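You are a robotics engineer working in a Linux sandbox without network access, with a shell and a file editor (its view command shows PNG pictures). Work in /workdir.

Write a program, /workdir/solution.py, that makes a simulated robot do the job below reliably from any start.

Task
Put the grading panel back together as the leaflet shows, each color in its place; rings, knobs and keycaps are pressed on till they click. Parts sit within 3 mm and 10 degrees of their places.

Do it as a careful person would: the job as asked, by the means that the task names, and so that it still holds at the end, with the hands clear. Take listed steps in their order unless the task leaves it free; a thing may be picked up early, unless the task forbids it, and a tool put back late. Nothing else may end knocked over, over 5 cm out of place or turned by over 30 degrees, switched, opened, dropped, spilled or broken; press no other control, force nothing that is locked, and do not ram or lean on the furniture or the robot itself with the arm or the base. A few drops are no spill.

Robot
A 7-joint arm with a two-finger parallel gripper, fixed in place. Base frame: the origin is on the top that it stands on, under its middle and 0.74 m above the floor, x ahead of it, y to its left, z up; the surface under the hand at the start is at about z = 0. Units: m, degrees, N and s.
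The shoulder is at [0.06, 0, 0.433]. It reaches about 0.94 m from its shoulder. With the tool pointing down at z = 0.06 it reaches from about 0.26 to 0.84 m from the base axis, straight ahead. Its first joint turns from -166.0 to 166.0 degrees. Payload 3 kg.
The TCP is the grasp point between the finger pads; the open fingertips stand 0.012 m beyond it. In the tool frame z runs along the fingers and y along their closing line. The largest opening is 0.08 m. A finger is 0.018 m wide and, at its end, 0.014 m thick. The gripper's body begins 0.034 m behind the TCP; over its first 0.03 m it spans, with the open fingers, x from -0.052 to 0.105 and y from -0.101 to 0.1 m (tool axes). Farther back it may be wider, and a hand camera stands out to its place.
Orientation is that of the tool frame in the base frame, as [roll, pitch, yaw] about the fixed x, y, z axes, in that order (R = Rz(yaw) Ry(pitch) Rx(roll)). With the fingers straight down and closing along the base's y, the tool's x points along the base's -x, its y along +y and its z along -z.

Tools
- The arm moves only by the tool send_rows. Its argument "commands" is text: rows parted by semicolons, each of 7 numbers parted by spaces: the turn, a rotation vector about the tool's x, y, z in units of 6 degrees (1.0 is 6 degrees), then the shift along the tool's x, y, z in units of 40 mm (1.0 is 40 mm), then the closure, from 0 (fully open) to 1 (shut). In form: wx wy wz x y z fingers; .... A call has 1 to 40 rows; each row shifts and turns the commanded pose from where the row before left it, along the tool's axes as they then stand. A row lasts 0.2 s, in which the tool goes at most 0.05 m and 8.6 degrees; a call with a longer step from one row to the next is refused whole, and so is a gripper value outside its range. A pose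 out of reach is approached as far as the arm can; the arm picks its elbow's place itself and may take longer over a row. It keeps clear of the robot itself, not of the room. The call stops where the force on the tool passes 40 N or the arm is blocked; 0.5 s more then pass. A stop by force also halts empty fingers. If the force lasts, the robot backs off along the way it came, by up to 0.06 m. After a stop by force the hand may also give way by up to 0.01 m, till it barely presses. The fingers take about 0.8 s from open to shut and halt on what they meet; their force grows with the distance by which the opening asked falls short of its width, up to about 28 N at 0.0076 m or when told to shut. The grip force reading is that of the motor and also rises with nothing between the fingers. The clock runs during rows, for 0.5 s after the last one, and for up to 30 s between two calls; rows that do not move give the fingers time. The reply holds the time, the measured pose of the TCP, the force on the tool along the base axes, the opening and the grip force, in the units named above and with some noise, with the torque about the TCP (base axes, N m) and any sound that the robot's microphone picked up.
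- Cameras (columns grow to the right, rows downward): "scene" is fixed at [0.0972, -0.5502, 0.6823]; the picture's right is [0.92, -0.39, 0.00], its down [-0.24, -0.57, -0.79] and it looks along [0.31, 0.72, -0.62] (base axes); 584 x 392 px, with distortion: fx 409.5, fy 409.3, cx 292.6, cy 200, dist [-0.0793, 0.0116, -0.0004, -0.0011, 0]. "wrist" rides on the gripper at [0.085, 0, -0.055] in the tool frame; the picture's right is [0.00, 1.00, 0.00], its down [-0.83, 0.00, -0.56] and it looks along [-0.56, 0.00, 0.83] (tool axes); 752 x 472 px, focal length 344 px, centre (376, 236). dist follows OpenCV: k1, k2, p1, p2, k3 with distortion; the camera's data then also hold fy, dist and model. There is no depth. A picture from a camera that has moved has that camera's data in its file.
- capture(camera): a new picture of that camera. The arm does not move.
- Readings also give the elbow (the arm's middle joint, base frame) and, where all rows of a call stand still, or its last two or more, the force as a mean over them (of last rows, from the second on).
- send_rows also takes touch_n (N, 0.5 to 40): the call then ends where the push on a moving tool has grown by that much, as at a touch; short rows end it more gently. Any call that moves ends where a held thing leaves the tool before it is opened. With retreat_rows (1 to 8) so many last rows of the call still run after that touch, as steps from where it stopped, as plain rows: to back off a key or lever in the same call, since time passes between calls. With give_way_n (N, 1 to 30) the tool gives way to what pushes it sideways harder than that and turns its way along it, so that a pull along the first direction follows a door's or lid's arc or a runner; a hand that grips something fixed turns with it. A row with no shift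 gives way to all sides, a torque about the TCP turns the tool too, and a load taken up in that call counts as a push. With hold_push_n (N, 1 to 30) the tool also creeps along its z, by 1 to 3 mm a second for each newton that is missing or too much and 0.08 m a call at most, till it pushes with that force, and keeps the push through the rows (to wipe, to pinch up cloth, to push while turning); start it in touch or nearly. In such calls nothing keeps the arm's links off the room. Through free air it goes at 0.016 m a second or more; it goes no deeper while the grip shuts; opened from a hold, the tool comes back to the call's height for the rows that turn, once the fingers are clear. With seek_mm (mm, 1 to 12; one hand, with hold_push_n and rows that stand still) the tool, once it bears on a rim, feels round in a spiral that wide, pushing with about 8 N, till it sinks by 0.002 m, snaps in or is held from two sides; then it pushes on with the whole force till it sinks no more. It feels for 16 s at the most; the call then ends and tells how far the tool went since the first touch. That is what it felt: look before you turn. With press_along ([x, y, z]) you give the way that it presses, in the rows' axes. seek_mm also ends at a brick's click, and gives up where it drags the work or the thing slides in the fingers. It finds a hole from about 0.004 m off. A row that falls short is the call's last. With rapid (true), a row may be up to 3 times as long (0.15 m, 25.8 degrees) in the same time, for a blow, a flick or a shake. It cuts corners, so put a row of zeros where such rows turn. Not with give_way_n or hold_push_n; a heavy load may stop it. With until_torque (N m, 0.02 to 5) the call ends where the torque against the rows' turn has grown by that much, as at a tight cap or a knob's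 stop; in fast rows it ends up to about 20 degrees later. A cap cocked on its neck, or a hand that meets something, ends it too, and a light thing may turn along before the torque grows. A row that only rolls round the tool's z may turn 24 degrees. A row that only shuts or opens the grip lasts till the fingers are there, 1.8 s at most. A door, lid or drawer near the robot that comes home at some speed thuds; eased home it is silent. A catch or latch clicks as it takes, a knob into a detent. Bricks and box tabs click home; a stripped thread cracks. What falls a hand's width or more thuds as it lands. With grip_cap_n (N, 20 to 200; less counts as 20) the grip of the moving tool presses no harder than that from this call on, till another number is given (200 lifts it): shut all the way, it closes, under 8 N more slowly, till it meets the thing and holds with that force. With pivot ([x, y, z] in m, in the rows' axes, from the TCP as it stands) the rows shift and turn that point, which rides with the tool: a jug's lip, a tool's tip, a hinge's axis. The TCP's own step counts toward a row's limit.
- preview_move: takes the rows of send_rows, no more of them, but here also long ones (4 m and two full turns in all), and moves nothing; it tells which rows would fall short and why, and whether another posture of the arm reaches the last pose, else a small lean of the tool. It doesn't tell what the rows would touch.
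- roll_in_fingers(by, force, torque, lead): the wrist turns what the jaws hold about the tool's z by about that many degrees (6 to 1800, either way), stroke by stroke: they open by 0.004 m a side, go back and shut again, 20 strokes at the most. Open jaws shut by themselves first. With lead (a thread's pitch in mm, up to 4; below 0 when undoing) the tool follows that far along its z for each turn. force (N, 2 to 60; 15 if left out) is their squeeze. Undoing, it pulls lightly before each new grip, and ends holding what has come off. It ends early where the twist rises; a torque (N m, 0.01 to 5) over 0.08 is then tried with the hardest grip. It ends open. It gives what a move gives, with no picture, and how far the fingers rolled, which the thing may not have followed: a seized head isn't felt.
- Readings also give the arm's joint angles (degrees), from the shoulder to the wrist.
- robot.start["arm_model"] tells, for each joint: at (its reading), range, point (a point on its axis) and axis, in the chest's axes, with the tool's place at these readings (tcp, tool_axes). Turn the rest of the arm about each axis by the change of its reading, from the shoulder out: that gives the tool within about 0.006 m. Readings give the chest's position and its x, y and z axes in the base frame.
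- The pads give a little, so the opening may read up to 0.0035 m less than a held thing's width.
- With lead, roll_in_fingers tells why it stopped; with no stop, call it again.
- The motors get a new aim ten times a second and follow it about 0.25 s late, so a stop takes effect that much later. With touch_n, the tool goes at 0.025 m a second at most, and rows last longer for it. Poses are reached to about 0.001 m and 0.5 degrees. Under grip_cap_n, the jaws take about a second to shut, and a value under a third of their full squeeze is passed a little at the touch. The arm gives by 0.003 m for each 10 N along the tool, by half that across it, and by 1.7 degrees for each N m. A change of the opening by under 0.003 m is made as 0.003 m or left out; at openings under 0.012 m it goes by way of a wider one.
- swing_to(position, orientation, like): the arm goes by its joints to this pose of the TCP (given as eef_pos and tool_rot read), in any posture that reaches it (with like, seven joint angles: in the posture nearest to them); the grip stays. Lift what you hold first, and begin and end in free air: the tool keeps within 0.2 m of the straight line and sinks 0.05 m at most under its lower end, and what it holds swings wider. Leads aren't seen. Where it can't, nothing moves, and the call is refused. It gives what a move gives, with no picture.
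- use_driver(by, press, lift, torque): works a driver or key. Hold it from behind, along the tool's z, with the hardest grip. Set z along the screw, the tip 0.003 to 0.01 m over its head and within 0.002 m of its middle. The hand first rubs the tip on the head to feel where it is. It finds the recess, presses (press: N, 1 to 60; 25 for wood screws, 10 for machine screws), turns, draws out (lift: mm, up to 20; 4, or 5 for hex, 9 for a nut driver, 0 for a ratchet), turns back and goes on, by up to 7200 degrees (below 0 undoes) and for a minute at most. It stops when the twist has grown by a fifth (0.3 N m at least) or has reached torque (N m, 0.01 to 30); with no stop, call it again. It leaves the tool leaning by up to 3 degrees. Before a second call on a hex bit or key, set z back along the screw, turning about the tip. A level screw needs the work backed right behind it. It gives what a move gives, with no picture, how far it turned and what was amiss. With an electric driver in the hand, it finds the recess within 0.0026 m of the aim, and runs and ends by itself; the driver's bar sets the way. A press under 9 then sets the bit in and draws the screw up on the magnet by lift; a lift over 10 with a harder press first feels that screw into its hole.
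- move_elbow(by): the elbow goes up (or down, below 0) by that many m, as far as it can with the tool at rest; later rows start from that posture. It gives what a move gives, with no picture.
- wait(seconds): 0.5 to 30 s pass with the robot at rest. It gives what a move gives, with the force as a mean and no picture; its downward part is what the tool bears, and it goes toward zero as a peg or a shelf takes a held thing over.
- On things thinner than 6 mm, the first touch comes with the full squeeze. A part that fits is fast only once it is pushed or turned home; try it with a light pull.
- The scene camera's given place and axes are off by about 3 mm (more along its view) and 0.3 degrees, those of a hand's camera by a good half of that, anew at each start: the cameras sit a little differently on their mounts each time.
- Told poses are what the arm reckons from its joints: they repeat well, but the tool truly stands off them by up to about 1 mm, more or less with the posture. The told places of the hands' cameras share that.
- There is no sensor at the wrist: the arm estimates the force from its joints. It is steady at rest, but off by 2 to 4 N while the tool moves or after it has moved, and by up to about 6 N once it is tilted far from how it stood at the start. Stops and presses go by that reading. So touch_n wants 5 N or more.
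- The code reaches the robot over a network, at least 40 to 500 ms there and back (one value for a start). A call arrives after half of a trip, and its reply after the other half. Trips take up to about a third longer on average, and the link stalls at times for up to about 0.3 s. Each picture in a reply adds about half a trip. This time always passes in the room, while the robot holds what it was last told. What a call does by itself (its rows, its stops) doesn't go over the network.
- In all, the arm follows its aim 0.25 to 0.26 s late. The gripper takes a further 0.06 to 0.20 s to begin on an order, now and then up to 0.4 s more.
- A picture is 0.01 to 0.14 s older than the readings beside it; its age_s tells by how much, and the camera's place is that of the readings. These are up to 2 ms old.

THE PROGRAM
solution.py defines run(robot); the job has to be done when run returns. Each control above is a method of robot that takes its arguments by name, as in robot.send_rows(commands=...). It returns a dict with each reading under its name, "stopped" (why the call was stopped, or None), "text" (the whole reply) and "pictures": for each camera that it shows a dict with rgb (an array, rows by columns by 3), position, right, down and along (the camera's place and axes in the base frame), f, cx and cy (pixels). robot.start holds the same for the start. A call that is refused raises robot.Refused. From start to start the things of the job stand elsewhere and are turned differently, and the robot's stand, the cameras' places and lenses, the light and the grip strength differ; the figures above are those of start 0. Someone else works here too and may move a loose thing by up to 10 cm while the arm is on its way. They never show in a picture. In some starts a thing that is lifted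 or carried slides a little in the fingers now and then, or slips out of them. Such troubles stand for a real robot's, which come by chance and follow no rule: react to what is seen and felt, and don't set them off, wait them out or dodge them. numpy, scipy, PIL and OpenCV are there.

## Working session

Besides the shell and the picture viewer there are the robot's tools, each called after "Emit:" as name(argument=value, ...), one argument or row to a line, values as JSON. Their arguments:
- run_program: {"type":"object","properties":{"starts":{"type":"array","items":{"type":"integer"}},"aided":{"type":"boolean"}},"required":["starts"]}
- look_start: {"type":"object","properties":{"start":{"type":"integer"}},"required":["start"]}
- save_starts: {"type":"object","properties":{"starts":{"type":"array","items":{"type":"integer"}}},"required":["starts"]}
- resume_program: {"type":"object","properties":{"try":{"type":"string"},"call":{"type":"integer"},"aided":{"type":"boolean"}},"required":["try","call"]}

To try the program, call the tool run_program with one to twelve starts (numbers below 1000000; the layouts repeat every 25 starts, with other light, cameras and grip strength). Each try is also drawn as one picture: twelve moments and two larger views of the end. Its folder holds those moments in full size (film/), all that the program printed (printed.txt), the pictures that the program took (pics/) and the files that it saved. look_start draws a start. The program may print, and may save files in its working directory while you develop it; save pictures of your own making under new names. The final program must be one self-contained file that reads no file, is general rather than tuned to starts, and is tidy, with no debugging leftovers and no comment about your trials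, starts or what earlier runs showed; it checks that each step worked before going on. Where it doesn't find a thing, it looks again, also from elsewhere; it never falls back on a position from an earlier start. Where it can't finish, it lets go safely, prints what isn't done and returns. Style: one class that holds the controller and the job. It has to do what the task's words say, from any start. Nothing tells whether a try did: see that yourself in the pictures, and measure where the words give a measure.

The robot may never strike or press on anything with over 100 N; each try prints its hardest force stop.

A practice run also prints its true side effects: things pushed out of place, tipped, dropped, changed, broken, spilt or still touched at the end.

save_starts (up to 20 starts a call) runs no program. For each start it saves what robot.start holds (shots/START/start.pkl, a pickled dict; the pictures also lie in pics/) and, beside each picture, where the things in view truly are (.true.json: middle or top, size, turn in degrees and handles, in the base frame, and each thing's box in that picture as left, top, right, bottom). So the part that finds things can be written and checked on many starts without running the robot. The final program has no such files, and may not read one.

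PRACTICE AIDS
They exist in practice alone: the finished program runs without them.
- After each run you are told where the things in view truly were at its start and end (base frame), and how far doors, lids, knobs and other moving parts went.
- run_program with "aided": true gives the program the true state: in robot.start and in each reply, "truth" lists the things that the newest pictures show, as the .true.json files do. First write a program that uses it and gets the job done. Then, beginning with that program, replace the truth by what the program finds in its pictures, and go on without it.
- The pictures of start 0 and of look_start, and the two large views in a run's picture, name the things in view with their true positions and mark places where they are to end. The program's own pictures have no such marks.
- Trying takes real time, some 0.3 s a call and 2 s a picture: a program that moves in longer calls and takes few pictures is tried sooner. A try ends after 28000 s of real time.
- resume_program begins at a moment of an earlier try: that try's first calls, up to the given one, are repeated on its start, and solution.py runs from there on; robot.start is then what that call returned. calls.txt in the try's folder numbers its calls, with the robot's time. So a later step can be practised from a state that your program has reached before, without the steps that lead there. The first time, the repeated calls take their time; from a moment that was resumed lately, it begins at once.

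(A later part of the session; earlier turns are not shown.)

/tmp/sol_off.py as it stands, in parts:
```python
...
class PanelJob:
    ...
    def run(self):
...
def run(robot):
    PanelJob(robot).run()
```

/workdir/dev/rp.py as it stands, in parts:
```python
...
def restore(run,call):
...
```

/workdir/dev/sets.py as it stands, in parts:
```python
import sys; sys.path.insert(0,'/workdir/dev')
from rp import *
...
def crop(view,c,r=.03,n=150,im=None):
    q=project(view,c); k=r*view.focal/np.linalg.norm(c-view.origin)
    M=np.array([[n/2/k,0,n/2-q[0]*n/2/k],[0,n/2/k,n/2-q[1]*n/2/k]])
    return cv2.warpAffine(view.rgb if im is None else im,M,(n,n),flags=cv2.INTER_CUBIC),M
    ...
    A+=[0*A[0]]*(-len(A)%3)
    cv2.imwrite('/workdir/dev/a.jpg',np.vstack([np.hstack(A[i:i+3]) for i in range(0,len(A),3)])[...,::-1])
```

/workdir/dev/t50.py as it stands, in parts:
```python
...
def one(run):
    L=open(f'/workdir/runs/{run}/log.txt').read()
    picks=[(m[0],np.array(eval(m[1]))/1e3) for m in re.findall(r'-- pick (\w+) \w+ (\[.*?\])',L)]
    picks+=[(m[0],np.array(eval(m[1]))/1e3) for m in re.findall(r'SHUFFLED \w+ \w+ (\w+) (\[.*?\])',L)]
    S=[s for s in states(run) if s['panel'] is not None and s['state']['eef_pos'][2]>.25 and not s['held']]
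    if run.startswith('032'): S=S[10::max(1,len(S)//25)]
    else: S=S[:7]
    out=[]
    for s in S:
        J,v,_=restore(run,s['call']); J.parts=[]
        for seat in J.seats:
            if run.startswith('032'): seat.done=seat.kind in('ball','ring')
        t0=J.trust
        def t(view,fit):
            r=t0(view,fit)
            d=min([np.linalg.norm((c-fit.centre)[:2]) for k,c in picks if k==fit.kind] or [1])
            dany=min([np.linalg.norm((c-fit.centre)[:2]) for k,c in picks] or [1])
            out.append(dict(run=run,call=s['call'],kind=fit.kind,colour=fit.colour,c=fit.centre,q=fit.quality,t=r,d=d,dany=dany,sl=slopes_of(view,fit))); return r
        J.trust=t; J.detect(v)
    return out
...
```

```bash
cd /workdir; for s in 504 507; do echo "== $s"; grep -E "^!!|PRINT" runs/057_start$s/log.txt | grep -v -E "recover|slipped out" | sed 's/!! fallen: //; s/ truth.*\], /  truth /' | cut -c1-130 | uniq -c | cut -c6- ; done
```

```text
== 504
 1 !! DROP red knob at row 9 of 12
 1 rough [463.0, -175.0, 36.0] q 0.54 views 4 fit [459.0, -174.0, 35.0] tilt 88 q 0.80 True  truth 78.0, 90)]
 1 !! stray pick tilt 88 twist 189 lean -12 -> 48 cost 2.3 gap 7.3
 1 rough [242.0, -279.0, 14.0] q 0.81 views 4 fit [242.0, -278.0, 15.0] tilt 0 q 0.73 True  truth 56.0, 0)]
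 1 !! DROP green knob at row 10 of 17
 1 rough [336.0, -376.0, 9.0] q 0.80 views 4 fit [335.0, -376.0, 9.0] tilt 87 q 0.85 True  truth -151.0, 88)]
 1 !! stray pick tilt 87 twist 264 lean 0 -> 0 cost 1.4 gap 7.9
 1 rough [238.0, -285.0, 14.0] q 0.84 views 4 fit [238.0, -285.0, 13.0] tilt 88 q 0.75 True  truth 119.0, 88)]
 1 !! stray pick tilt 88 twist 280 lean -20 -> 44 cost 6.4 gap 7.0
 1 rough [241.0, -284.0, 14.0] q 0.88 views 4 fit [241.0, -284.0, 15.0] tilt 0 q 0.85 True  truth 126.0, 0)]
 1 PRINT green knob: the part is no longer where it was seen
 1 rough [213.0, -273.0, 14.0] q 0.83 views 4 fit [213.0, -272.0, 14.0] tilt 1 q 0.74 True  truth 127.0, 0)]
 1 !! DROP teal keycap at row 6 of 12
 1 rough [360.0, -281.0, 35.0] q 0.85 views 4 fit [359.0, -281.0, 34.0] tilt 1 q 0.80 True truth []
 1 !! stray pick tilt 1 twist 328 lean 0 -> 0 cost 3.1 gap 8.4
 1 rough [244.0, -281.0, 13.0] q 0.88 views 4 fit [245.0, -280.0, 12.0] tilt 2 q 0.79 True truth []
 1 !! DROP orange keycap at row 7 of 16
 1 rough [309.0, -328.0, 8.0] q 0.74 views 4 fit [309.0, -327.0, 8.0] tilt 2 q 0.78 True truth []
 1 !! DROP purple keycap at row 7 of 12
 1 rough [429.0, -360.0, 34.0] q 0.89 views 4 fit [429.0, -359.0, 34.0] tilt 2 q 0.88 True truth []
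 1 !! stray pick tilt 2 twist 149 lean 0 -> 0 cost 2.3 gap 7.6
 1 rough [241.0, -387.0, 12.0] q 0.85 views 4 fit [241.0, -387.0, 12.0] tilt 2 q 0.87 True truth []
 1 !! DROP purple keycap at row 10 of 13
 1 none found
 1 PRINT purple keycap: the part was not found
 1 none found
 1 PRINT purple keycap: the part was not found
 1 none found
 1 PRINT purple keycap: the part was not found
 1 none found
 1 PRINT purple keycap: the part was not found
 1 PRINT calls 1226 pics 369 real 1317 s
== 507
 1 PRINT silver ring: the part is no longer where it was seen
 1 !! DROP green knob at row 12 of 17
 1 rough [409.0, 160.0, 34.0] q 0.87 views 4 fit [409.0, 159.0, 34.0] tilt 88 q 0.80 True  truth -80.0, 88)]
 1 !! stray pick tilt 88 twist 215 lean 0 -> 0 cost 4.5 gap 10.6
 1 PRINT green knob: the fingers did not close on the part as they should
 1 rough [410.0, 159.0, 34.0] q 0.87 views 4 fit [410.0, 159.0, 33.0] tilt 90 q 0.89 True  truth -81.0, 88)]
 1 !! stray pick tilt 90 twist 216 lean 0 -> 0 cost 6.4 gap 10.6
 1 PRINT green knob: the fingers did not close on the part as they should
 1 rough [408.0, 161.0, 34.0] q 0.86 views 4 fit [408.0, 160.0, 34.0] tilt 89 q 0.87 True  truth -82.0, 88)]
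 1 !! stray pick tilt 89 twist 110 lean 0 -> 0 cost 6.0 gap 10.7
 1 PRINT green knob: the fingers did not close on the part as they should
 1 rough [408.0, 161.0, 34.0] q 0.89 views 4 fit [408.0, 161.0, 33.0] tilt 89 q 0.88 True  truth -82.0, 88)]
 1 !! stray pick tilt 89 twist 110 lean 0 -> 0 cost 7.9 gap 10.7
 1 PRINT green knob: the fingers did not close on the part as they should
 1 rough [409.0, 163.0, 34.0] q 0.87 views 4 fit [409.0, 163.0, 34.0] tilt 89 q 0.88 True  truth -81.0, 88)]
 1 !! stray pick tilt 89 twist 200 lean 0 -> 0 cost 8.2 gap 10.5
 1 PRINT green knob: the fingers did not close on the part as they should
 1 rough [410.0, 163.0, 32.0] q 0.85 views 4 fit [409.0, 163.0, 33.0] tilt 89 q 0.86 True  truth -81.0, 88)]
 1 !! stray pick tilt 89 twist 110 lean 0 -> 0 cost 9.7 gap 10.6
 1 PRINT green knob: the fingers did not close on the part as they should
 1 rough [410.0, 165.0, 34.0] q 0.86 views 4 fit [410.0, 165.0, 34.0] tilt 90 q 0.88 True  truth -80.0, 88)]
 1 !! stray pick tilt 90 twist 339 lean -20 -> 44 cost 12.5 gap 8.0
 1 rough [378.0, -50.0, 13.0] q 0.72 views 4 fit [378.0, -50.0, 13.0] tilt 0 q 0.88 True  truth 83.0, 0)]
 1 !! DROP white knob at row 8 of 14
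 1 rough [525.0, 26.0, 35.0] q 0.85 views 4 fit [525.0, 26.0, 35.0] tilt 1 q 0.84 True  truth 58.0, 0)]
 1 !! stray pick tilt 1 twist 132 lean 0 -> 0 cost 1.5 gap 7.0
 1 rough [450.0, -108.0, 13.0] q 0.75 views 4 fit [450.0, -108.0, 13.0] tilt 0 q 0.76 True  truth 87.0, 0)]
 1 !! DROP white knob at row 7 of 14
 1 rough [517.0, 6.0, 36.0] q 0.88 views 4 fit [517.0, 6.0, 33.0] tilt 179 q 0.73 True  truth 57.0, 0)]
 1 !! stray pick tilt 179 twist 127 lean -20 -> 44 cost 4.4 gap 7.0
 1 rough [373.0, -48.0, 12.0] q 0.78 views 4 fit [373.0, -49.0, 12.0] tilt 89 q 0.80 True  truth 15.0, 88)]
 1 !! stray pick tilt 89 twist 304 lean -20 -> 44 cost 4.9 gap 7.2
 1 PRINT white knob: stopped in row 1: the arm was blocked (arm near the robot's body); the commanded pose is now the measured one
 1 rough [377.0, -48.0, 14.0] q 0.75 views 4 fit [377.0, -48.0, 13.0] tilt 1 q 0.74 True  truth -138.0, 0)]
 1 !! DROP yellow keycap at row 9 of 13
 1 rough [454.0, 126.0, 34.0] q 0.84 views 4 fit [455.0, 126.0, 33.0] tilt 1 q 0.84 True  truth -109.0, 0)]
 1 !! stray pick tilt 1 twist 222 lean 0 -> 0 cost 4.1 gap 3.1
 1 rough [372.0, -41.0, 12.0] q 0.70 views 4 fit [372.0, -41.0, 11.0] tilt 3 q 0.81 True  truth 172.0, 0)]
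 1 !! DROP orange keycap at row 5 of 12
 1 rough [418.0, -80.0, 14.0] q 0.58 views 4 fit [418.0, -81.0, 13.0] tilt 90 q 0.87 True truth []
 1 !! stray pick tilt 90 twist 248 lean -20 -> 44 cost 2.9 gap 7.0
 1 rough [450.0, -107.0, 11.0] q 0.85 views 4 fit [450.0, -107.0, 11.0] tilt 2 q 0.84 True truth []
 1 !! DROP purple keycap at row 8 of 18
 1 rough [526.0, 20.0, 38.0] q 0.72 views 4 fit [526.0, 19.0, 33.0] tilt 178 q 0.80 True truth []
 1 !! stray pick tilt 178 twist 126 lean -20 -> 44 cost 6.9 gap 9.4
 1 rough [373.0, -51.0, 13.0] q 0.89 views 4 fit [373.0, -51.0, 13.0] tilt 90 q 0.85 True truth []
 1 !! stray pick tilt 90 twist 241 lean 44 -> -20 cost 5.5 gap 7.2
 1 rough [379.0, -51.0, 11.0] q 0.73 views 4 fit [379.0, -51.0, 11.0] tilt 1 q 0.89 True truth []
 1 PRINT calls 1323 pics 291 real 1296 s
```

```bash
cd /workdir; cat > dev/at.py <<'EOF'
# crops round a point from the captures that follow the n-th log line matching a pattern: run,pattern,n,x,y,z,count[,r]
import sys,re; sys.path.insert(0,'/workdir/dev')
from sets import *
A=[]
for a in sys.argv[1:]:
    run,pat,n,x,y,z,cnt,*r=a.split(','); L=open(f'/workdir/runs/{run}/log.txt').read().splitlines()
    i=[k for k,l in enumerate(L) if pat in l][int(n)]; cnt=int(cnt)
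    caps=[int(l.split()[0]) for l in (L[i:] if cnt>0 else L[:i]) if l.endswith(' capture')]
    for c in (caps[:cnt] if cnt>0 else caps[cnt:]):
        J,v,s=restore(run,c); im,_=crop(v,np.array([x,y,z],float)/1e3,r=float(r[0])/1e3 if r else .05,n=260)
        cv2.putText(im,'%s:%d'%(run[9:],c),(2,14),0,.5,(255,255,0),1); A.append(im)
A+=[0*A[0]]*(-len(A)%6)
cv2.imwrite('/workdir/dev/a.jpg',np.vstack([np.hstack(A[i:i+6]) for i in range(0,len(A),6)])[...,::-1])
EOF
python3 dev/at.py "057_start518,did not close,0,306,-77,34,-6" "057_start522,no grip,0,347,239,7,-3" "057_start522,no room,0,320,306,35,-3" "057_start507,fit [517,0,517,6,35,-4" "057_start507,did not close,0,409,159,34,-2"; grep -n -A9 "stray pick tilt 176" runs/057_start518/log.txt | cut -c1-200; grep -n -A3 "DROP purple" runs/057_start504/log.txt | tail -3 | cut -c1-150
```

```text
1132:!! stray pick tilt 176 twist 326 lean -20 -> 44 cost 9.1 gap 11.1
1133--- pick keycap purple [306.2, -77.1, 34.0] pose [306.7, -78.0, 43.8] yaw 300 twist 326 lean -20 rough 0 cost 9.1
1134-853 send_rows 11 {} t 1343.4 [317.4, -95.2, 100.9] [-179.8, 19.8, -59.9] F [-0.3, 2.2, -2.4] op 0.0414 0.0 J [-72, 24, 35, 162, -22, 16, -134]  
1135-854 capture
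1136-855 send_rows 7 {'touch_n': 10} t 1347.4 [307.6, -78.6, 43.7] [-179.8, 19.9, -59.9] F [-0.8, 0.4, -1.2] op 0.0414 0.1 J [-54, 35, 16, 159, -30, 5, -128] stopped in row 7: the force on the tool pa
1137-856 capture
1138-857 send_rows 2 {'touch_n': 10} t 1348.8 [306.9, -77.1, 42.7] [-179.8, 19.8, -59.9] F [-0.5, 0.6, -0.9] op 0.0414 0.1 J [-54, 35, 16, 159, -30, 5, -128]  
1139-858 send_rows 1 {} t 1350.3 [306.6, -76.6, 42.9] [179.8, 19.9, -59.8] F [0.8, 3.7, 0.5] op 0.026 34.3 J [-53, 35, 16, 159, -30, 5, -127]  
1140-PRINT purple keycap: the fingers did not close on the part as they should
1141-!! recover RuntimeError: the fingers did not close on the part as they should
1067-803 send_rows 13 {} t 1221.8 [499.3, -407.9, 67.2] [179.9, -11.8, 107.0] F [0.8, -1.6, 0.6] op 0.0314 0.0 J [-49, 48, 5, 102, 2, 39, 25]  
1068-804 send_rows 1 {} t 1223.1 [499.2, -407.8, 67.2] [179.9, -11.8, 107.0] F [0.7, -1.6, 0.7] op 0.0 22.8 J [-49, 48, 5, 102, 2, 39, 25]  
1069-PRINT purple keycap: the part slipped out of the fingers
```

View /workdir/dev/a.jpg

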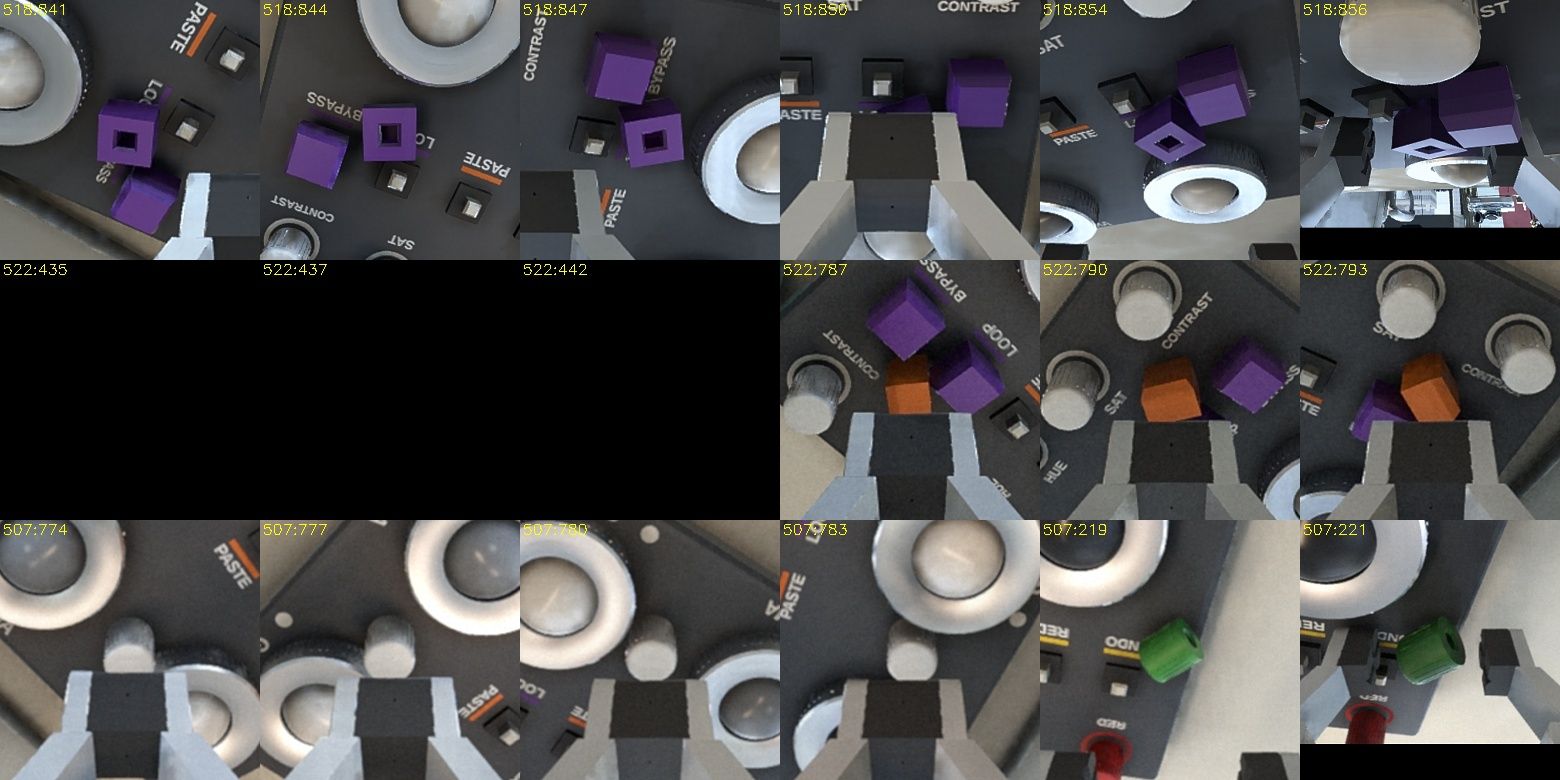

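```bash
cd /workdir; wc -l src/*; cat src/a_head.py
```

```text
  266 src/a_head.py
  128 src/b_init.py
  537 src/c_see.py
  181 src/d_search.py
  161 src/e_plan.py
  299 src/f_job.py
 1572 total
"""Reassembles the grading panel in the order of its leaflet.

The hand camera finds the panel by its print and calibrates itself on it; a panel that
reaches under the robot's stand is slid out a little. Each part is then found by its
outline and colour, gripped (with a leaning hand where the stand or the arm's reach
demand that), set on its seat and pressed till it clicks. A part that has moved or
slipped is looked for again; one that has fallen over is first stood up on a tray.
Lengths are in m, angles in degrees, forces in N.
"""
from contextlib import suppress
from itertools import chain, islice
from types import SimpleNamespace as Record

import cv2
import numpy as np
from scipy.optimize import least_squares, linear_sum_assignment
from scipy.spatial.transform import Rotation

UP = np.array([0.0, 0.0, 1.0])
NONE = np.zeros(3)

# The parts. profile: (half width, height over the foot) from the foot up; faces: the same
# for the edges of a pale top; tips: how far over the foot the fingertips grip; seated:
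# height of the foot on the panel; entry: how far over that the part meets its post;
# presses: the pushes to try in turn, as (force, mm to feel round for the post).
KINDS = {
    "ball": Record(width=0.034, height=0.034, tips=0.0125, seated=0.012, entry=0.018, profile=None),
    "ring": Record(width=0.058, height=0.014, tips=0.005, seated=0.0265, entry=0.005,
                   profile=[(0.029, 0.0), (0.029, 0.0125), (0.0275, 0.014)],
                   faces=[(0.0292, 0.0124), (0.0159, 0.011)], presses=[(22, 0), (28, 4), (28, 0)]),
    "knob": Record(width=0.018, height=0.019, tips=0.005, seated=0.029, entry=0.009,
                   profile=[(0.009, 0.0), (0.009, 0.0175), (0.0078, 0.019)],
                   faces=[(0.0089, 0.0187)], presses=[(20, 4), (27, 0)]),
    "keycap": Record(width=0.019, height=0.015, tips=0.003, seated=0.0295, entry=0.005,
                     profile=[(0.0094, 0.0), (0.0094, 0.010), (0.0079, 0.015)], presses=[(20, 4), (27, 0)]),
}
HUES = {"knob": {"red": 0, "green": 112, "blue": 226},
        "keycap": {"orange": 23, "yellow": 50, "teal": 172, "purple": 278}}
# How light the balls look against the tray, and the rough colours for drawing the panel.
LIGHTNESS = {"black": 0.35, "grey": 0.85, "white": 1.3}
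PAINT = {"black": (45, 45, 48), "grey": (115, 115, 120), "white": (205, 200, 195),
         "silver": (170, 170, 170), "red": (165, 45, 40), "green": (60, 125, 50),
         "blue": (45, 65, 150), "yellow": (185, 155, 45), "teal": (45, 135, 125),
         "orange": (185, 90, 40), "purple": (105, 55, 135), "panel": (65, 65, 68)}

# The panel in its own frame: u along the rows, v from the trackballs toward the knobs.
PANEL_HALF = np.array([0.145, 0.090])
PANEL_TOP = 0.026
TRAY_FLOOR = 0.004
TRAY_RIM = 0.010
KNOBS = ["red", "green", "blue", "white", "white", "white"]
KEYS = ["yellow", "yellow", "teal", "teal", "orange", "orange", "purple", "purple"]
WELL_UV = [(0.092 * (i - 1), -0.047) for i in range(3)]
KNOB_UV = [(0.0459 * (i - 2.5), 0.06705) for i in range(6)]
KEY_UV = [(0.03296 * (i - 3.5), 0.0201) for i in range(8)]
# The leaflet's steps, each a list of (kind, colour, place).
LEAFLET = [
    [("ball", colour, uv) for colour, uv in zip(["black", "grey", "white"], WELL_UV)],
    [("ring", "silver", uv) for uv in WELL_UV],
    [("knob", KNOBS[i], KNOB_UV[i]) for i in range(0, 3)],
    [("knob", KNOBS[i], KNOB_UV[i]) for i in range(3, 6)],
    [("keycap", KEYS[i], KEY_UV[i]) for i in range(0, 4)],
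    [("keycap", KEYS[i], KEY_UV[i]) for i in range(4, 8)],
]
# The marks printed on the panel, as (form, colour, place).
MARKS = ([("circle", colour, uv) for colour, uv in zip(KNOBS, KNOB_UV)]
         + [("bar", colour, (u, 0.00715)) for colour, (u, _) in zip(KEYS, KEY_UV)]
         + [(form, "white", (0.0919 * i - 0.1101, -0.0822))
            for i, form in enumerate(["loop", "loop", "dot"])])
# What stands on a bare seat, as (half width, top).
POSTS = {"ball": (0.021, 0.030), "knob": (0.0035, 0.038), "keycap": (0.0045, 0.034)}

# The robot: its shoulder, the radius of its trunk, the plate that it stands on, and boxes
# round the hand in the tool frame, each as its lowest and highest corner.
SHOULDER = np.array([0.06, 0.0, 0.433])
TRUNK = 0.10
PLATE = ((-0.2, -0.132, 0.07), (0.149, 0.218, 0.10))
HAND = [((-0.019, -0.094, -0.050), (0.019, 0.094, -0.034)),
        ((-0.020, -0.101, -0.100), (0.020, 0.101, -0.050)),
        ((-0.052, -0.022, -0.100), (-0.020, 0.022, -0.047)),
        ((0.077, -0.012, -0.096), (0.093, 0.012, -0.054)),
        ((0.068, -0.018, -0.089), (0.102, 0.018, -0.061))]
WRIST = ((-0.05, -0.05, -0.27), (0.05, 0.05, -0.10))
# One finger, with y counted outward from its pad.
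FINGER = [((-0.009, 0.0, -0.006), (0.009, 0.014, 0.012)),
          ((-0.010, 0.006, -0.020), (0.010, 0.021, -0.006)),
          ((-0.0105, 0.010, -0.036), (0.0105, 0.027, -0.020))]
FULL_OPENING = 0.08
CAMERA_PITCH = 34.3
SWELL = 0.3
CARRY_HEIGHT = 0.09
SURVEY_HEIGHT = 0.33
LEANS = (0, 12, -12, 20, -20, 28, 36, 44, 48, 52, 56)
# The room between a pad and a part: before taking it, after letting it go, and between close neighbours.
PICK_GAP = 0.007
RELEASE_GAP = 0.003
TIGHT_GAP = 0.0016
# The room between the fingers and the panel's edge before a push, and how far the arm gives in it.
PUSH_GAP = 0.009
ARM_GIVE = 0.006
# How much higher than planned a grip may be and still bear the pressing.
GRIP_SLACK = 0.0025
# How far the hand backs off a part to look at it.
HOVER = 0.06
# Beyond this distance from the robot, tall things like the leaflet may stand behind the parts.
OPEN_GROUND = 0.40
# The time on the robot's clock after which nothing more is tried.
PATIENCE = 3000


def turn(axis, degrees):
    return Rotation.from_rotvec(np.radians(degrees) * np.asarray(axis, float)).as_matrix()


def unit(vectors):
    return vectors / (np.linalg.norm(vectors, axis=-1, keepdims=True) + 1e-12)


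def wrap(angle, period=360.0):
    return (angle + period / 2) % period - period / 2


def heading(degrees):
    return np.array([np.cos(np.radians(degrees)), np.sin(np.radians(degrees)), 0.0])


def polar(point):
    """Distance and bearing of a point from the shoulder axis."""
    x, y = np.asarray(point)[:2] - SHOULDER[:2]
    return np.hypot(x, y), np.degrees(np.arctan2(y, x))


def tool_pose(position, yaw, lean=0.0):
    """A pose with the camera's side facing yaw and the fingers leaning toward that side.

    twist is the yaw against the arm's bearing. Both are counted as the last joint winds,
    so that no turn from one yaw to another leads through that joint's stop.
    """
    axes = turn(UP, yaw) @ np.diag([1.0, -1.0, -1.0]) @ turn((0, 1, 0), lean)
    bearing = polar(position - 0.2 * axes[:, 2])[1]
    twist = (yaw - bearing - 45) % 360 + 45
    return Record(position=np.array(position, float), yaw=bearing + twist, lean=lean, axes=axes, twist=twist)


def shifted(pose, by):
    return tool_pose(pose.position + by, pose.yaw, pose.lean)


def backed(pose, distance):
    return shifted(pose, -distance * pose.axes[:, 2])


def between(start, goal, share):
    return tool_pose(*(getattr(start, key) * (1 - share) + getattr(goal, key) * share
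                       for key in ("position", "yaw", "lean")))


def in_open(pose, height=None):
    """The pose moved to a distance from the robot at which the hand can turn freely."""
    distance, bearing = polar(pose.position)
    height = pose.position[2] if height is None else height
    wanted = np.clip(distance, 0.30 if height < 0.13 else 0.34, 0.70)
    return shifted(pose, (wanted - distance) * heading(bearing) + (height - pose.position[2]) * UP)


def high_pose(distance, bearing, twist=180, lean=0.0):
    return tool_pose(np.r_[SHOULDER[:2], SURVEY_HEIGHT] + distance * heading(bearing), bearing + twist, lean)


def lookout(target):
    """A high pose from which the camera sees a point on the table."""
    distance, bearing = polar(target)
    stand = np.clip(distance - 0.12, 0.35, 0.52)
    lean = CAMERA_PITCH - np.degrees(np.arctan2(distance - stand + 0.10, SURVEY_HEIGHT + 0.08))
    return high_pose(stand, bearing, lean=np.clip(lean, 0, 40))


def wrist_line(pose):
    """The line from the shoulder to the wrist: its least length, and its angle to the fingers."""
    x, y, z = pose.axes.T @ (backed(pose, 0.21).position - SHOULDER)
    across = np.hypot(x, y) - 0.088
    return np.hypot(across, z), np.degrees(np.arctan2(across, z))


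def cramp(pose):
    """How near a grip is to folding the elbow or bending the wrist to its stop; 4 is too near."""
    return max(0.0, (0.235 - wrist_line(backed(pose, HOVER))[0]) / 0.008, (43 - wrist_line(pose)[1]) / 1.5)


def is_stray(part):
    """Whether a part may lie tipped, or up on something."""
    return getattr(part, "stray", False)


def as_text(rows):
    return "; ".join(" ".join(f"{value:.5f}" for value in row) for row in rows)


def camera_axes(picture):
    return Rotation.from_matrix(np.stack([picture[key] for key in ("right", "down", "along")], 1)).as_matrix()


def box_points(box, spacing=1.0):
    """Points on the surface of a box."""
    ticks = [np.linspace(a, b, 2 + int((b - a) / spacing)) for a, b in zip(*box)]
    points = np.stack(np.meshgrid(*ticks), -1).reshape(-1, 3)
    return points[(np.isclose(points, box[0]) | np.isclose(points, box[1])).any(1)]


def off_plate(points):
    """How near the nearest of the points comes to the robot's plate."""
    return np.maximum(PLATE[0] - points, points - PLATE[1]).max(1).min()


def overhang(pose):
    """How far the hovering hand and wrist reach out over the ground behind a grip, the low parts counting most."""
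    points = np.vstack([box_points(box) for box in (*HAND, WRIST)]) @ pose.axes.T + backed(pose, HOVER).position
    outmost = np.max(np.hypot(*(points - SHOULDER).T[:2]) - 0.5 * points[:, 2])
    return max(0.0, outmost - max(polar(pose.position)[0] + 0.05, OPEN_GROUND))


def finger_points(opening, side, spacing=1.0):
    points = np.vstack([box_points(box, spacing) for box in FINGER])
    return (points + (0, opening / 2, 0)) * (1, side, 1)


def rim(half, z, square=False, count=32):
    """A level circle or square round the z axis."""
    angles = np.arange(count) * 2 * np.pi / count
    xy = np.stack([np.cos(angles), np.sin(angles)], 1)
    if square:
        xy /= np.abs(xy).max(1, keepdims=True)
    return np.c_[half * xy, np.full(count, z)]


def project(view, points):
    """Pixel indices of points in the base frame."""
    local = (points - view.origin) @ view.axes
    return view.centre + view.focal * local[..., :2] / np.maximum(local[..., 2:], 1e-3)


def on_level(view, pixels, z):
    """Where the rays through these pixels meet the height z."""
    flat = (np.asarray(pixels, float) - view.centre) / view.focal
    rays = np.concatenate([flat, np.ones_like(flat[..., :1])], -1) @ view.axes.T
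    return view.origin + rays * (z - view.origin[2]) / np.minimum(rays[..., 2:], -1e-3)


def sample(image, pixels):
    """Values of an image at a 2-D array of pixels; zero outside of it."""
    return cv2.remap(image, np.clip(pixels, -1e4, 1e4).astype(np.float32), None, cv2.INTER_LINEAR)


def vertex(before, middle, after):
    """Offset of the peak of a parabola through three samples."""
    return np.clip(0.5 * (before - after) / np.minimum(before - 2 * middle + after, -1e-9), -1, 1)


def opponents(rgb):
    """Brightness and two colour axes."""
    return np.float32(rgb) @ np.float32([[1 / 3, 1 / 3, 1 / 3], [0.9, -0.9, 0], [0.45, 0.45, -0.9]]).T


def tones(rgb):
    return opponents(np.log(np.float32(rgb) + 25))
```

```bash
cd /workdir; cat src/b_init.py; cat src/e_plan.py
```

```text
class PanelJob:
    """The controller, what it knows of the table, and the steps of the job."""

    def __init__(self, robot):
        self.robot = robot
        self.state = robot.start
        self.aim = self.measured()
        self.closure = 0.0
        self.clicked = False
        camera = robot.start["pictures"]["wrist"]
        self.mount_axes = self.aim.axes.T @ camera_axes(camera)
        self.mount_place = self.aim.axes.T @ (camera["position"] - self.aim.position)
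        self.mount_error = np.zeros(6)
        self.panel = None
        self.steps = [[Record(kind=kind, colour=colour, uv=uv, done=False, misses=0) for kind, colour, uv in step]
                      for step in LEAFLET]
        self.seats = [seat for step in self.steps for seat in step]
        self.parts = []
        self.free_spots = []
        self.fallen = set()
        self.stray_grips = []
        self.held = None
        self.last_place = self.aim.position
        self.scans = 0

    # ---------------------------------------------------------------- the arm

    def measured(self):
        """The pose of the tool as the arm reads it."""
        axes = Rotation.from_euler("xyz", self.state["tool_rot"], degrees=True).as_matrix()
        pose = tool_pose(self.state["eef_pos"], np.degrees(np.arctan2(axes[0, 1], -axes[1, 1])),
                         np.degrees(np.arcsin(axes[2, 0])))
        pose.axes = axes
        return pose

    def rows(self, poses, stride, swing):
        """Rows from the commanded pose through these poses, in steps of at most stride and swing."""
        rows, last = [], self.aim
        for start, goal in zip([self.aim] + poses, poses):
            count = int(np.ceil(max(np.linalg.norm(goal.position - start.position) / stride,
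                                    np.hypot(goal.yaw - start.yaw, goal.lean - start.lean) / swing) - 1e-6))
            for index in range(count):
                pose = between(start, goal, (index + 1) / count)
                spin = Rotation.from_matrix(last.axes.T @ pose.axes).as_rotvec(degrees=True)
                shift = last.axes.T @ (pose.position - last.position)
                rows.append([*spin / 6, *shift / 0.04, self.closure])
                last = pose
        return rows

    def still(self, count=1):
        return [[0, 0, 0, 0, 0, 0, self.closure]] * count

    def send(self, rows, **options):
        """Sends rows, listens for a click and checks that a held part is still there."""
        for first in range(0, len(rows), 40):
            self.state = self.robot.send_rows(commands=as_text(rows[first:first + 40]), **options)
            self.clicked |= any(sound in str(self.state.get("heard")) for sound in ("snap", "click"))
            if self.held and self.state["opening"] < 0.6 * KINDS[self.held.kind].width:
                self.aim = self.measured()
                self.doubt(self.held)
                self.held, self.last_place = None, self.aim.position
                raise RuntimeError("the part slipped out of the fingers")
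            if self.state["stopped"]:
                break

    def move(self, *poses, stride=0.045, **options):
        """Moves through the poses; true if the last one was reached without a stop."""
        self.send(self.rows(list(poses), stride, 7.5) + self.still(), **options)
        now, goal = self.measured(), poses[-1]
        miss = np.linalg.norm(now.position - goal.position)
        askew = np.degrees(Rotation.from_matrix(now.axes.T @ goal.axes).magnitude())
        self.aim = now if self.state["stopped"] or miss > 0.0015 or askew > 0.7 else goal
        return not self.state["stopped"] and miss < 0.01 and askew < 4

    def go(self, *poses, **options):
        """Moves through free air."""
        if not self.move(*poses, **options):
            raise RuntimeError(self.state["stopped"] or "a pose was out of reach")

    def settle(self, pose):
        """Takes out what the tool stands off a pose that it has gone to."""
        now = self.measured()
        if np.linalg.norm((now.position - pose.position)[:2]) > 0.0005:
            self.aim = now
            self.go(pose)

    def set_opening(self, opening):
        self.closure = float(np.clip(1 - opening / FULL_OPENING, 0, 1))
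        self.send(self.still())

    def in_reach(self, poses):
        """Whether the arm can go through these poses from where it is."""
        try:
            reply = self.robot.preview_move(commands=as_text(self.rows(poses, 0.3, 45) + self.still()))
        except self.robot.Refused:
            return False
        return "fall short" not in reply["text"]

    def route(self, goal):
        """A way to a pose that keeps above the parts and off the robot's stand."""
        height = max(self.aim.position[2], goal.position[2], CARRY_HEIGHT)
        start, end = (in_open(pose, height) for pose in (self.aim, goal))
        across = [in_open(between(start, end, share), height) for share in (0.25, 0.5, 0.75)]
        return [in_open(self.aim), start, *across, end, in_open(goal), goal]

    def travel(self, goal):
        self.go(*self.route(goal))

    def swing(self, goal):
        """Rises and goes to a high pose by the joints, which brings the elbow back to the top.

        It goes in short arcs, as the arm would find its own way for a long one, blind to the room.
        """
        distance, here = polar(self.aim.position)
        if self.aim.position[2] < SURVEY_HEIGHT - 0.03:
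            self.move(in_open(self.aim), high_pose(np.clip(distance, 0.42, 0.52), here, self.aim.twist))
        there = polar(goal.position)[1]
        bearings = np.linspace(here, there, 2 + int(abs(there - here) / 55))[1:-1]
        for pose in [high_pose(0.42, bearing) for bearing in bearings] + [goal]:
            try:
                self.state = self.robot.swing_to(
                    position=pose.position.tolist(),
                    orientation=Rotation.from_matrix(pose.axes).as_euler("xyz", degrees=True).tolist(),
                    like=[float(pose.yaw - pose.twist), 0.0, 0.0, 140.0, 0.0, 60.0, float(180 - pose.twist)])
                self.aim = self.measured()
            except self.robot.Refused:
                self.move(*self.route(pose))
    # ---------------------------------------------------------------- planning grips

    @staticmethod
    def grip_pose(part, yaw, lean):
        """The pose at which the pads lie on a part's axis, the fingertips just over its foot."""
        kind = KINDS[part.kind]
        if part.kind == "keycap" and not is_stray(part):
            yaw += wrap(np.degrees(np.arctan2(part.axes[1, 0], part.axes[0, 0])) - yaw, 90)
        pad = 0.009 * (np.cos(np.radians(lean)) + abs(np.sin(np.radians(lean))))
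        return backed(tool_pose(part.centre + (kind.tips + pad - kind.height / 2) * UP, yaw, lean), 0.003)

    def standing_parts(self):
        """The loose parts that the hand has to keep clear of."""
        return [part for part in self.parts if part.sure or part.trust > 0.6]

    def obstacles(self, target):
        """Upright cylinders round what stands near a target, as rows of x, y, radius and top."""
        rows = [[*self.on_panel(self.panel, seat.uv)[:2], *POSTS[seat.kind]]
                for seat in self.seats if seat.kind in POSTS and not seat.done]
        for part in self.standing_parts() + [self.seated_part(seat) for seat in self.seats if seat.done]:
            kind = KINDS[part.kind]
            radius = kind.width * (0.62 if part.kind == "keycap" else 0.5)
            rows.append([*part.centre[:2], radius, part.centre[2] + kind.height / 2])
        rows = np.reshape(rows, (-1, 4))
        distance = np.linalg.norm(rows[:, :2] - target.centre[:2], axis=1)
        return rows[(distance > 0.008) & (distance < 0.2)]

    def clearance(self, target, pose, gap):
        """The least room round the hand, open for a part, on its way in to a pose."""
        opening = KINDS[target.kind].width + 2 * gap
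        fingers = np.vstack([finger_points(opening, side, 0.006) for side in (-1, 1)])
        hand = np.vstack([box_points(box, 0.008) for box in HAND])
        points = np.vstack([fingers, hand]) @ pose.axes.T + pose.position
        way = np.vstack([points[::3] + step for step in (0.015 * UP, -0.03 * pose.axes[:, 2])] + [points])
        rooms = [off_plate(way), np.hypot(*(way[way[:, 2] > PLATE[0][2]] - SHOULDER).T[:2]).min() - TRUNK]
        low = points[points[:, 2] < max(0.065, pose.position[2])]
        for x, y, radius, top in self.obstacles(target):
            rooms.append(np.maximum(np.hypot(low[:, 0] - x, low[:, 1] - y) - radius, low[:, 2] - top).min())
        beside = (abs(self.panel_uv(points)) - PANEL_HALF).max(1)
        over_panel = np.maximum(beside, points[:, 2] - PANEL_TOP)
        rooms.append(over_panel.min() + 0.008 * (beside[0] < 0))
        rooms.append(min(over_panel[len(fingers):].min(), points[len(fingers):, 2].min() - TRAY_FLOOR))
        return min(rooms)

    def hidden(self, target, pose):
        """Whether the robot's plate would hide a target from the camera with the tool at a pose."""
        return off_plate(np.linspace(pose.position + pose.axes @ self.mount_place, target.centre, 30)) < 0.008

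    def grips(self, target, gap, leans=LEANS, least_room=0.002):
        """The poses at which the hand has room to hold a part, the easiest first."""
        poses = []
        for lean in leans:
            for yaw in range(0, 360, 90 if target.kind == "keycap" and not is_stray(target) else 15):
                pose = self.grip_pose(target, yaw, lean)
                if 80 < pose.twist < 375 and wrist_line(pose)[0] < 0.708 and cramp(pose) < 4:
                    askew = max(0.0, np.ptp(self.body(target) @ pose.axes[:, 1]) - KINDS[target.kind].width)
                    pose.target, pose.gap = target, gap + askew / 2
                    room = self.clearance(target, pose, pose.gap)
                    pose.cost = (abs(lean) / 10 + 0.5 * (lean < 0) + abs(pose.twist - 180) / 180 + askew / 0.002
                                 + max(0.0, 0.01 - room) / 0.004 + cramp(pose) + overhang(pose) / 0.015
                                 + self.hidden(target, pose) + 3 * self.hidden(target, backed(pose, HOVER)))
                    if room > least_room:
                        poses.append(pose)
        return sorted(poses, key=lambda pose: pose.cost)

    def reachable(self, pose):
        """Whether the arm gets to a grip by way of its hovering pose, with a little to spare."""
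        if not hasattr(pose, "reachable"):
            pose.reachable = self.in_reach(self.route(backed(pose, HOVER)) + [
                shifted(pose, 0.015 * UP), pose, shifted(pose, -0.003 * UP)])
        return pose.reachable

    def pair(self, picks, places):
        """The easiest pick for which there is a place; that place's lean is noted in it."""
        costs = [{lean: pick.cost + self.turning_cost(pick, lean) for lean in {place.lean for place in places}}
                 for pick in picks]
        pairs = [(cost[place.lean] + place.cost, pick, place) for pick, cost in zip(picks, costs) for place in places]
        for cost, pick, place in sorted(pairs, key=lambda pair: pair[0]):
            if cost < np.inf and self.reachable(pick) and self.reachable(place):
                pick.last_lean = place.lean
                return pick
        return None

    @staticmethod
    def turning_cost(pick, lean):
        """What speaks against setting a part down with another lean than it is picked with.

        A stray part is tipped in this way. It settles on the nearest face, and that should be its foot.
        """
        if not is_stray(pick.target):
            return 0.0 if lean == pick.lean else np.inf
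        axis = turn(pick.axes[:, 1], lean - pick.lean) @ pick.target.axes[:, 2]
        tilt = np.degrees(np.arccos(np.clip(axis[2], -1, 1)))
        drop = abs(wrap(tilt, 90))
        return 15 * round(tilt / 90) + np.interp(drop, (0, 28, 36, 45), (0, 2, 10, 20)) + abs(lean - pick.lean) / 60

    def roughness(self, part, yaw):
        """How strong a line, such as a tray's rim, runs where the fingers come down beside a part."""
        kind = KINDS[part.kind]
        grounds = [sighting.ground for sighting in part.sightings if self.same(sighting, part)]
        if kind.tips > TRAY_RIM or not grounds:
            return 0.0
        along, out = np.meshgrid((-0.009, 0.0, 0.009), kind.width / 2 + np.arange(0.001, 0.022, 0.001))
        points = np.vstack([along[..., None] * heading(yaw) + out[..., None] * heading(yaw + side)
                            for side in (-90, 90)]) + np.r_[part.centre[:2], TRAY_RIM]
        return np.mean([sample(ground.lines, project(ground, points)).max() for ground in grounds])

    def pick_grips(self, part):
        """The poses for taking a loose part; those on rough ground or like one that has failed count as hard."""
        picks = (self.grips(part, PICK_GAP) or self.grips(part, RELEASE_GAP)
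                 or self.grips(part, TIGHT_GAP, least_room=0.0))
        for pick in picks:
            pick.cost += np.interp(self.roughness(part, pick.yaw), (0.03, 0.07, 0.25), (0, 2, 3))
            pick.cost += 2 * sum(np.cos(np.radians(pick.yaw - grip.yaw)) ** 2 for grip in part.failed_grips)
        return picks

    def seat_grips(self, seat):
        """The poses for holding a part on its seat; steep leans only if nothing else reaches it."""
        places = self.grips(self.seated_part(seat), RELEASE_GAP)
        gentle = [place for place in places if abs(place.lean) <= 28]
        return gentle if any(map(self.reachable, gentle)) else places

    def spot_grips(self, part, leans):
        """The poses for standing a part where an earlier one stood, best in easy reach and off the rims."""
        targets = [Record(kind=part.kind, colour=part.colour, axes=turn(UP, polar(spot.centre)[1]), by_rim=spot.by_rim,
                          centre=spot.centre + (KINDS[part.kind].height - KINDS[spot.kind].height) / 2 * UP)
                   for spot in self.free_spots if (spot.kind == "ball") == (part.kind == "ball")]
        targets = [target for target in targets if self.is_free(target)]
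        easy = [target for target in targets if 0.25 < polar(target.centre)[0] < 0.72] or targets
        plain = [target for target in easy if not target.by_rim] or easy
        nearest = sorted(plain, key=lambda target: np.linalg.norm(target.centre - part.centre))[:4]
        return sorted((pose for target in nearest for pose in self.grips(target, PICK_GAP, leans)),
                      key=lambda pose: pose.cost)

    def plate_room(self, panel):
        """How far, seen from above, the parts will stay off the robot's plate once they are seated."""
        points = np.vstack([self.body(self.seated_part(seat, panel)) for seat in self.seats])[:, :2]
        return np.maximum(PLATE[0][:2] - points, points - PLATE[1][:2]).max(1).min()

    def push_poses(self):
        """The poses beside the panel from which both fingers push it away from the plate, the best first.

        They are found as grips on a keycap that floats beside the edge, higher than a tray's rim.
        """
        poses = []
        for side, half in zip(self.panel[3] + np.arange(0, 360, 90), np.tile(PANEL_HALF, 2)):
            way = heading(side)
            gain = (self.plate_room(self.panel + np.r_[0.03 * way, 0]) - self.plate_room(self.panel)) / 0.03
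            for along in (0.0, -0.03, 0.03, -0.06, 0.06) if gain > 0.3 else ():
                centre = self.panel[:3] - (half + PUSH_GAP + 0.009) * way + along * heading(side + 90) + 0.0185 * UP
                target = Record(kind="keycap", centre=centre, axes=turn(UP, side))
                for pose in self.grips(target, RELEASE_GAP) if self.is_free(target) else ():
                    pose.way, pose.gain, pose.cost = way, gain, pose.cost + abs(along) / 0.03 - 5 * gain
                    if abs(pose.axes[:, 1] @ way) < 0.5:
                        poses.append(pose)
        return sorted(poses, key=lambda pose: pose.cost)

    def is_free(self, target):
        return self.on_table(target.centre) and not any(
            self.overlap(target, part, 0.01) for part in self.standing_parts())
```

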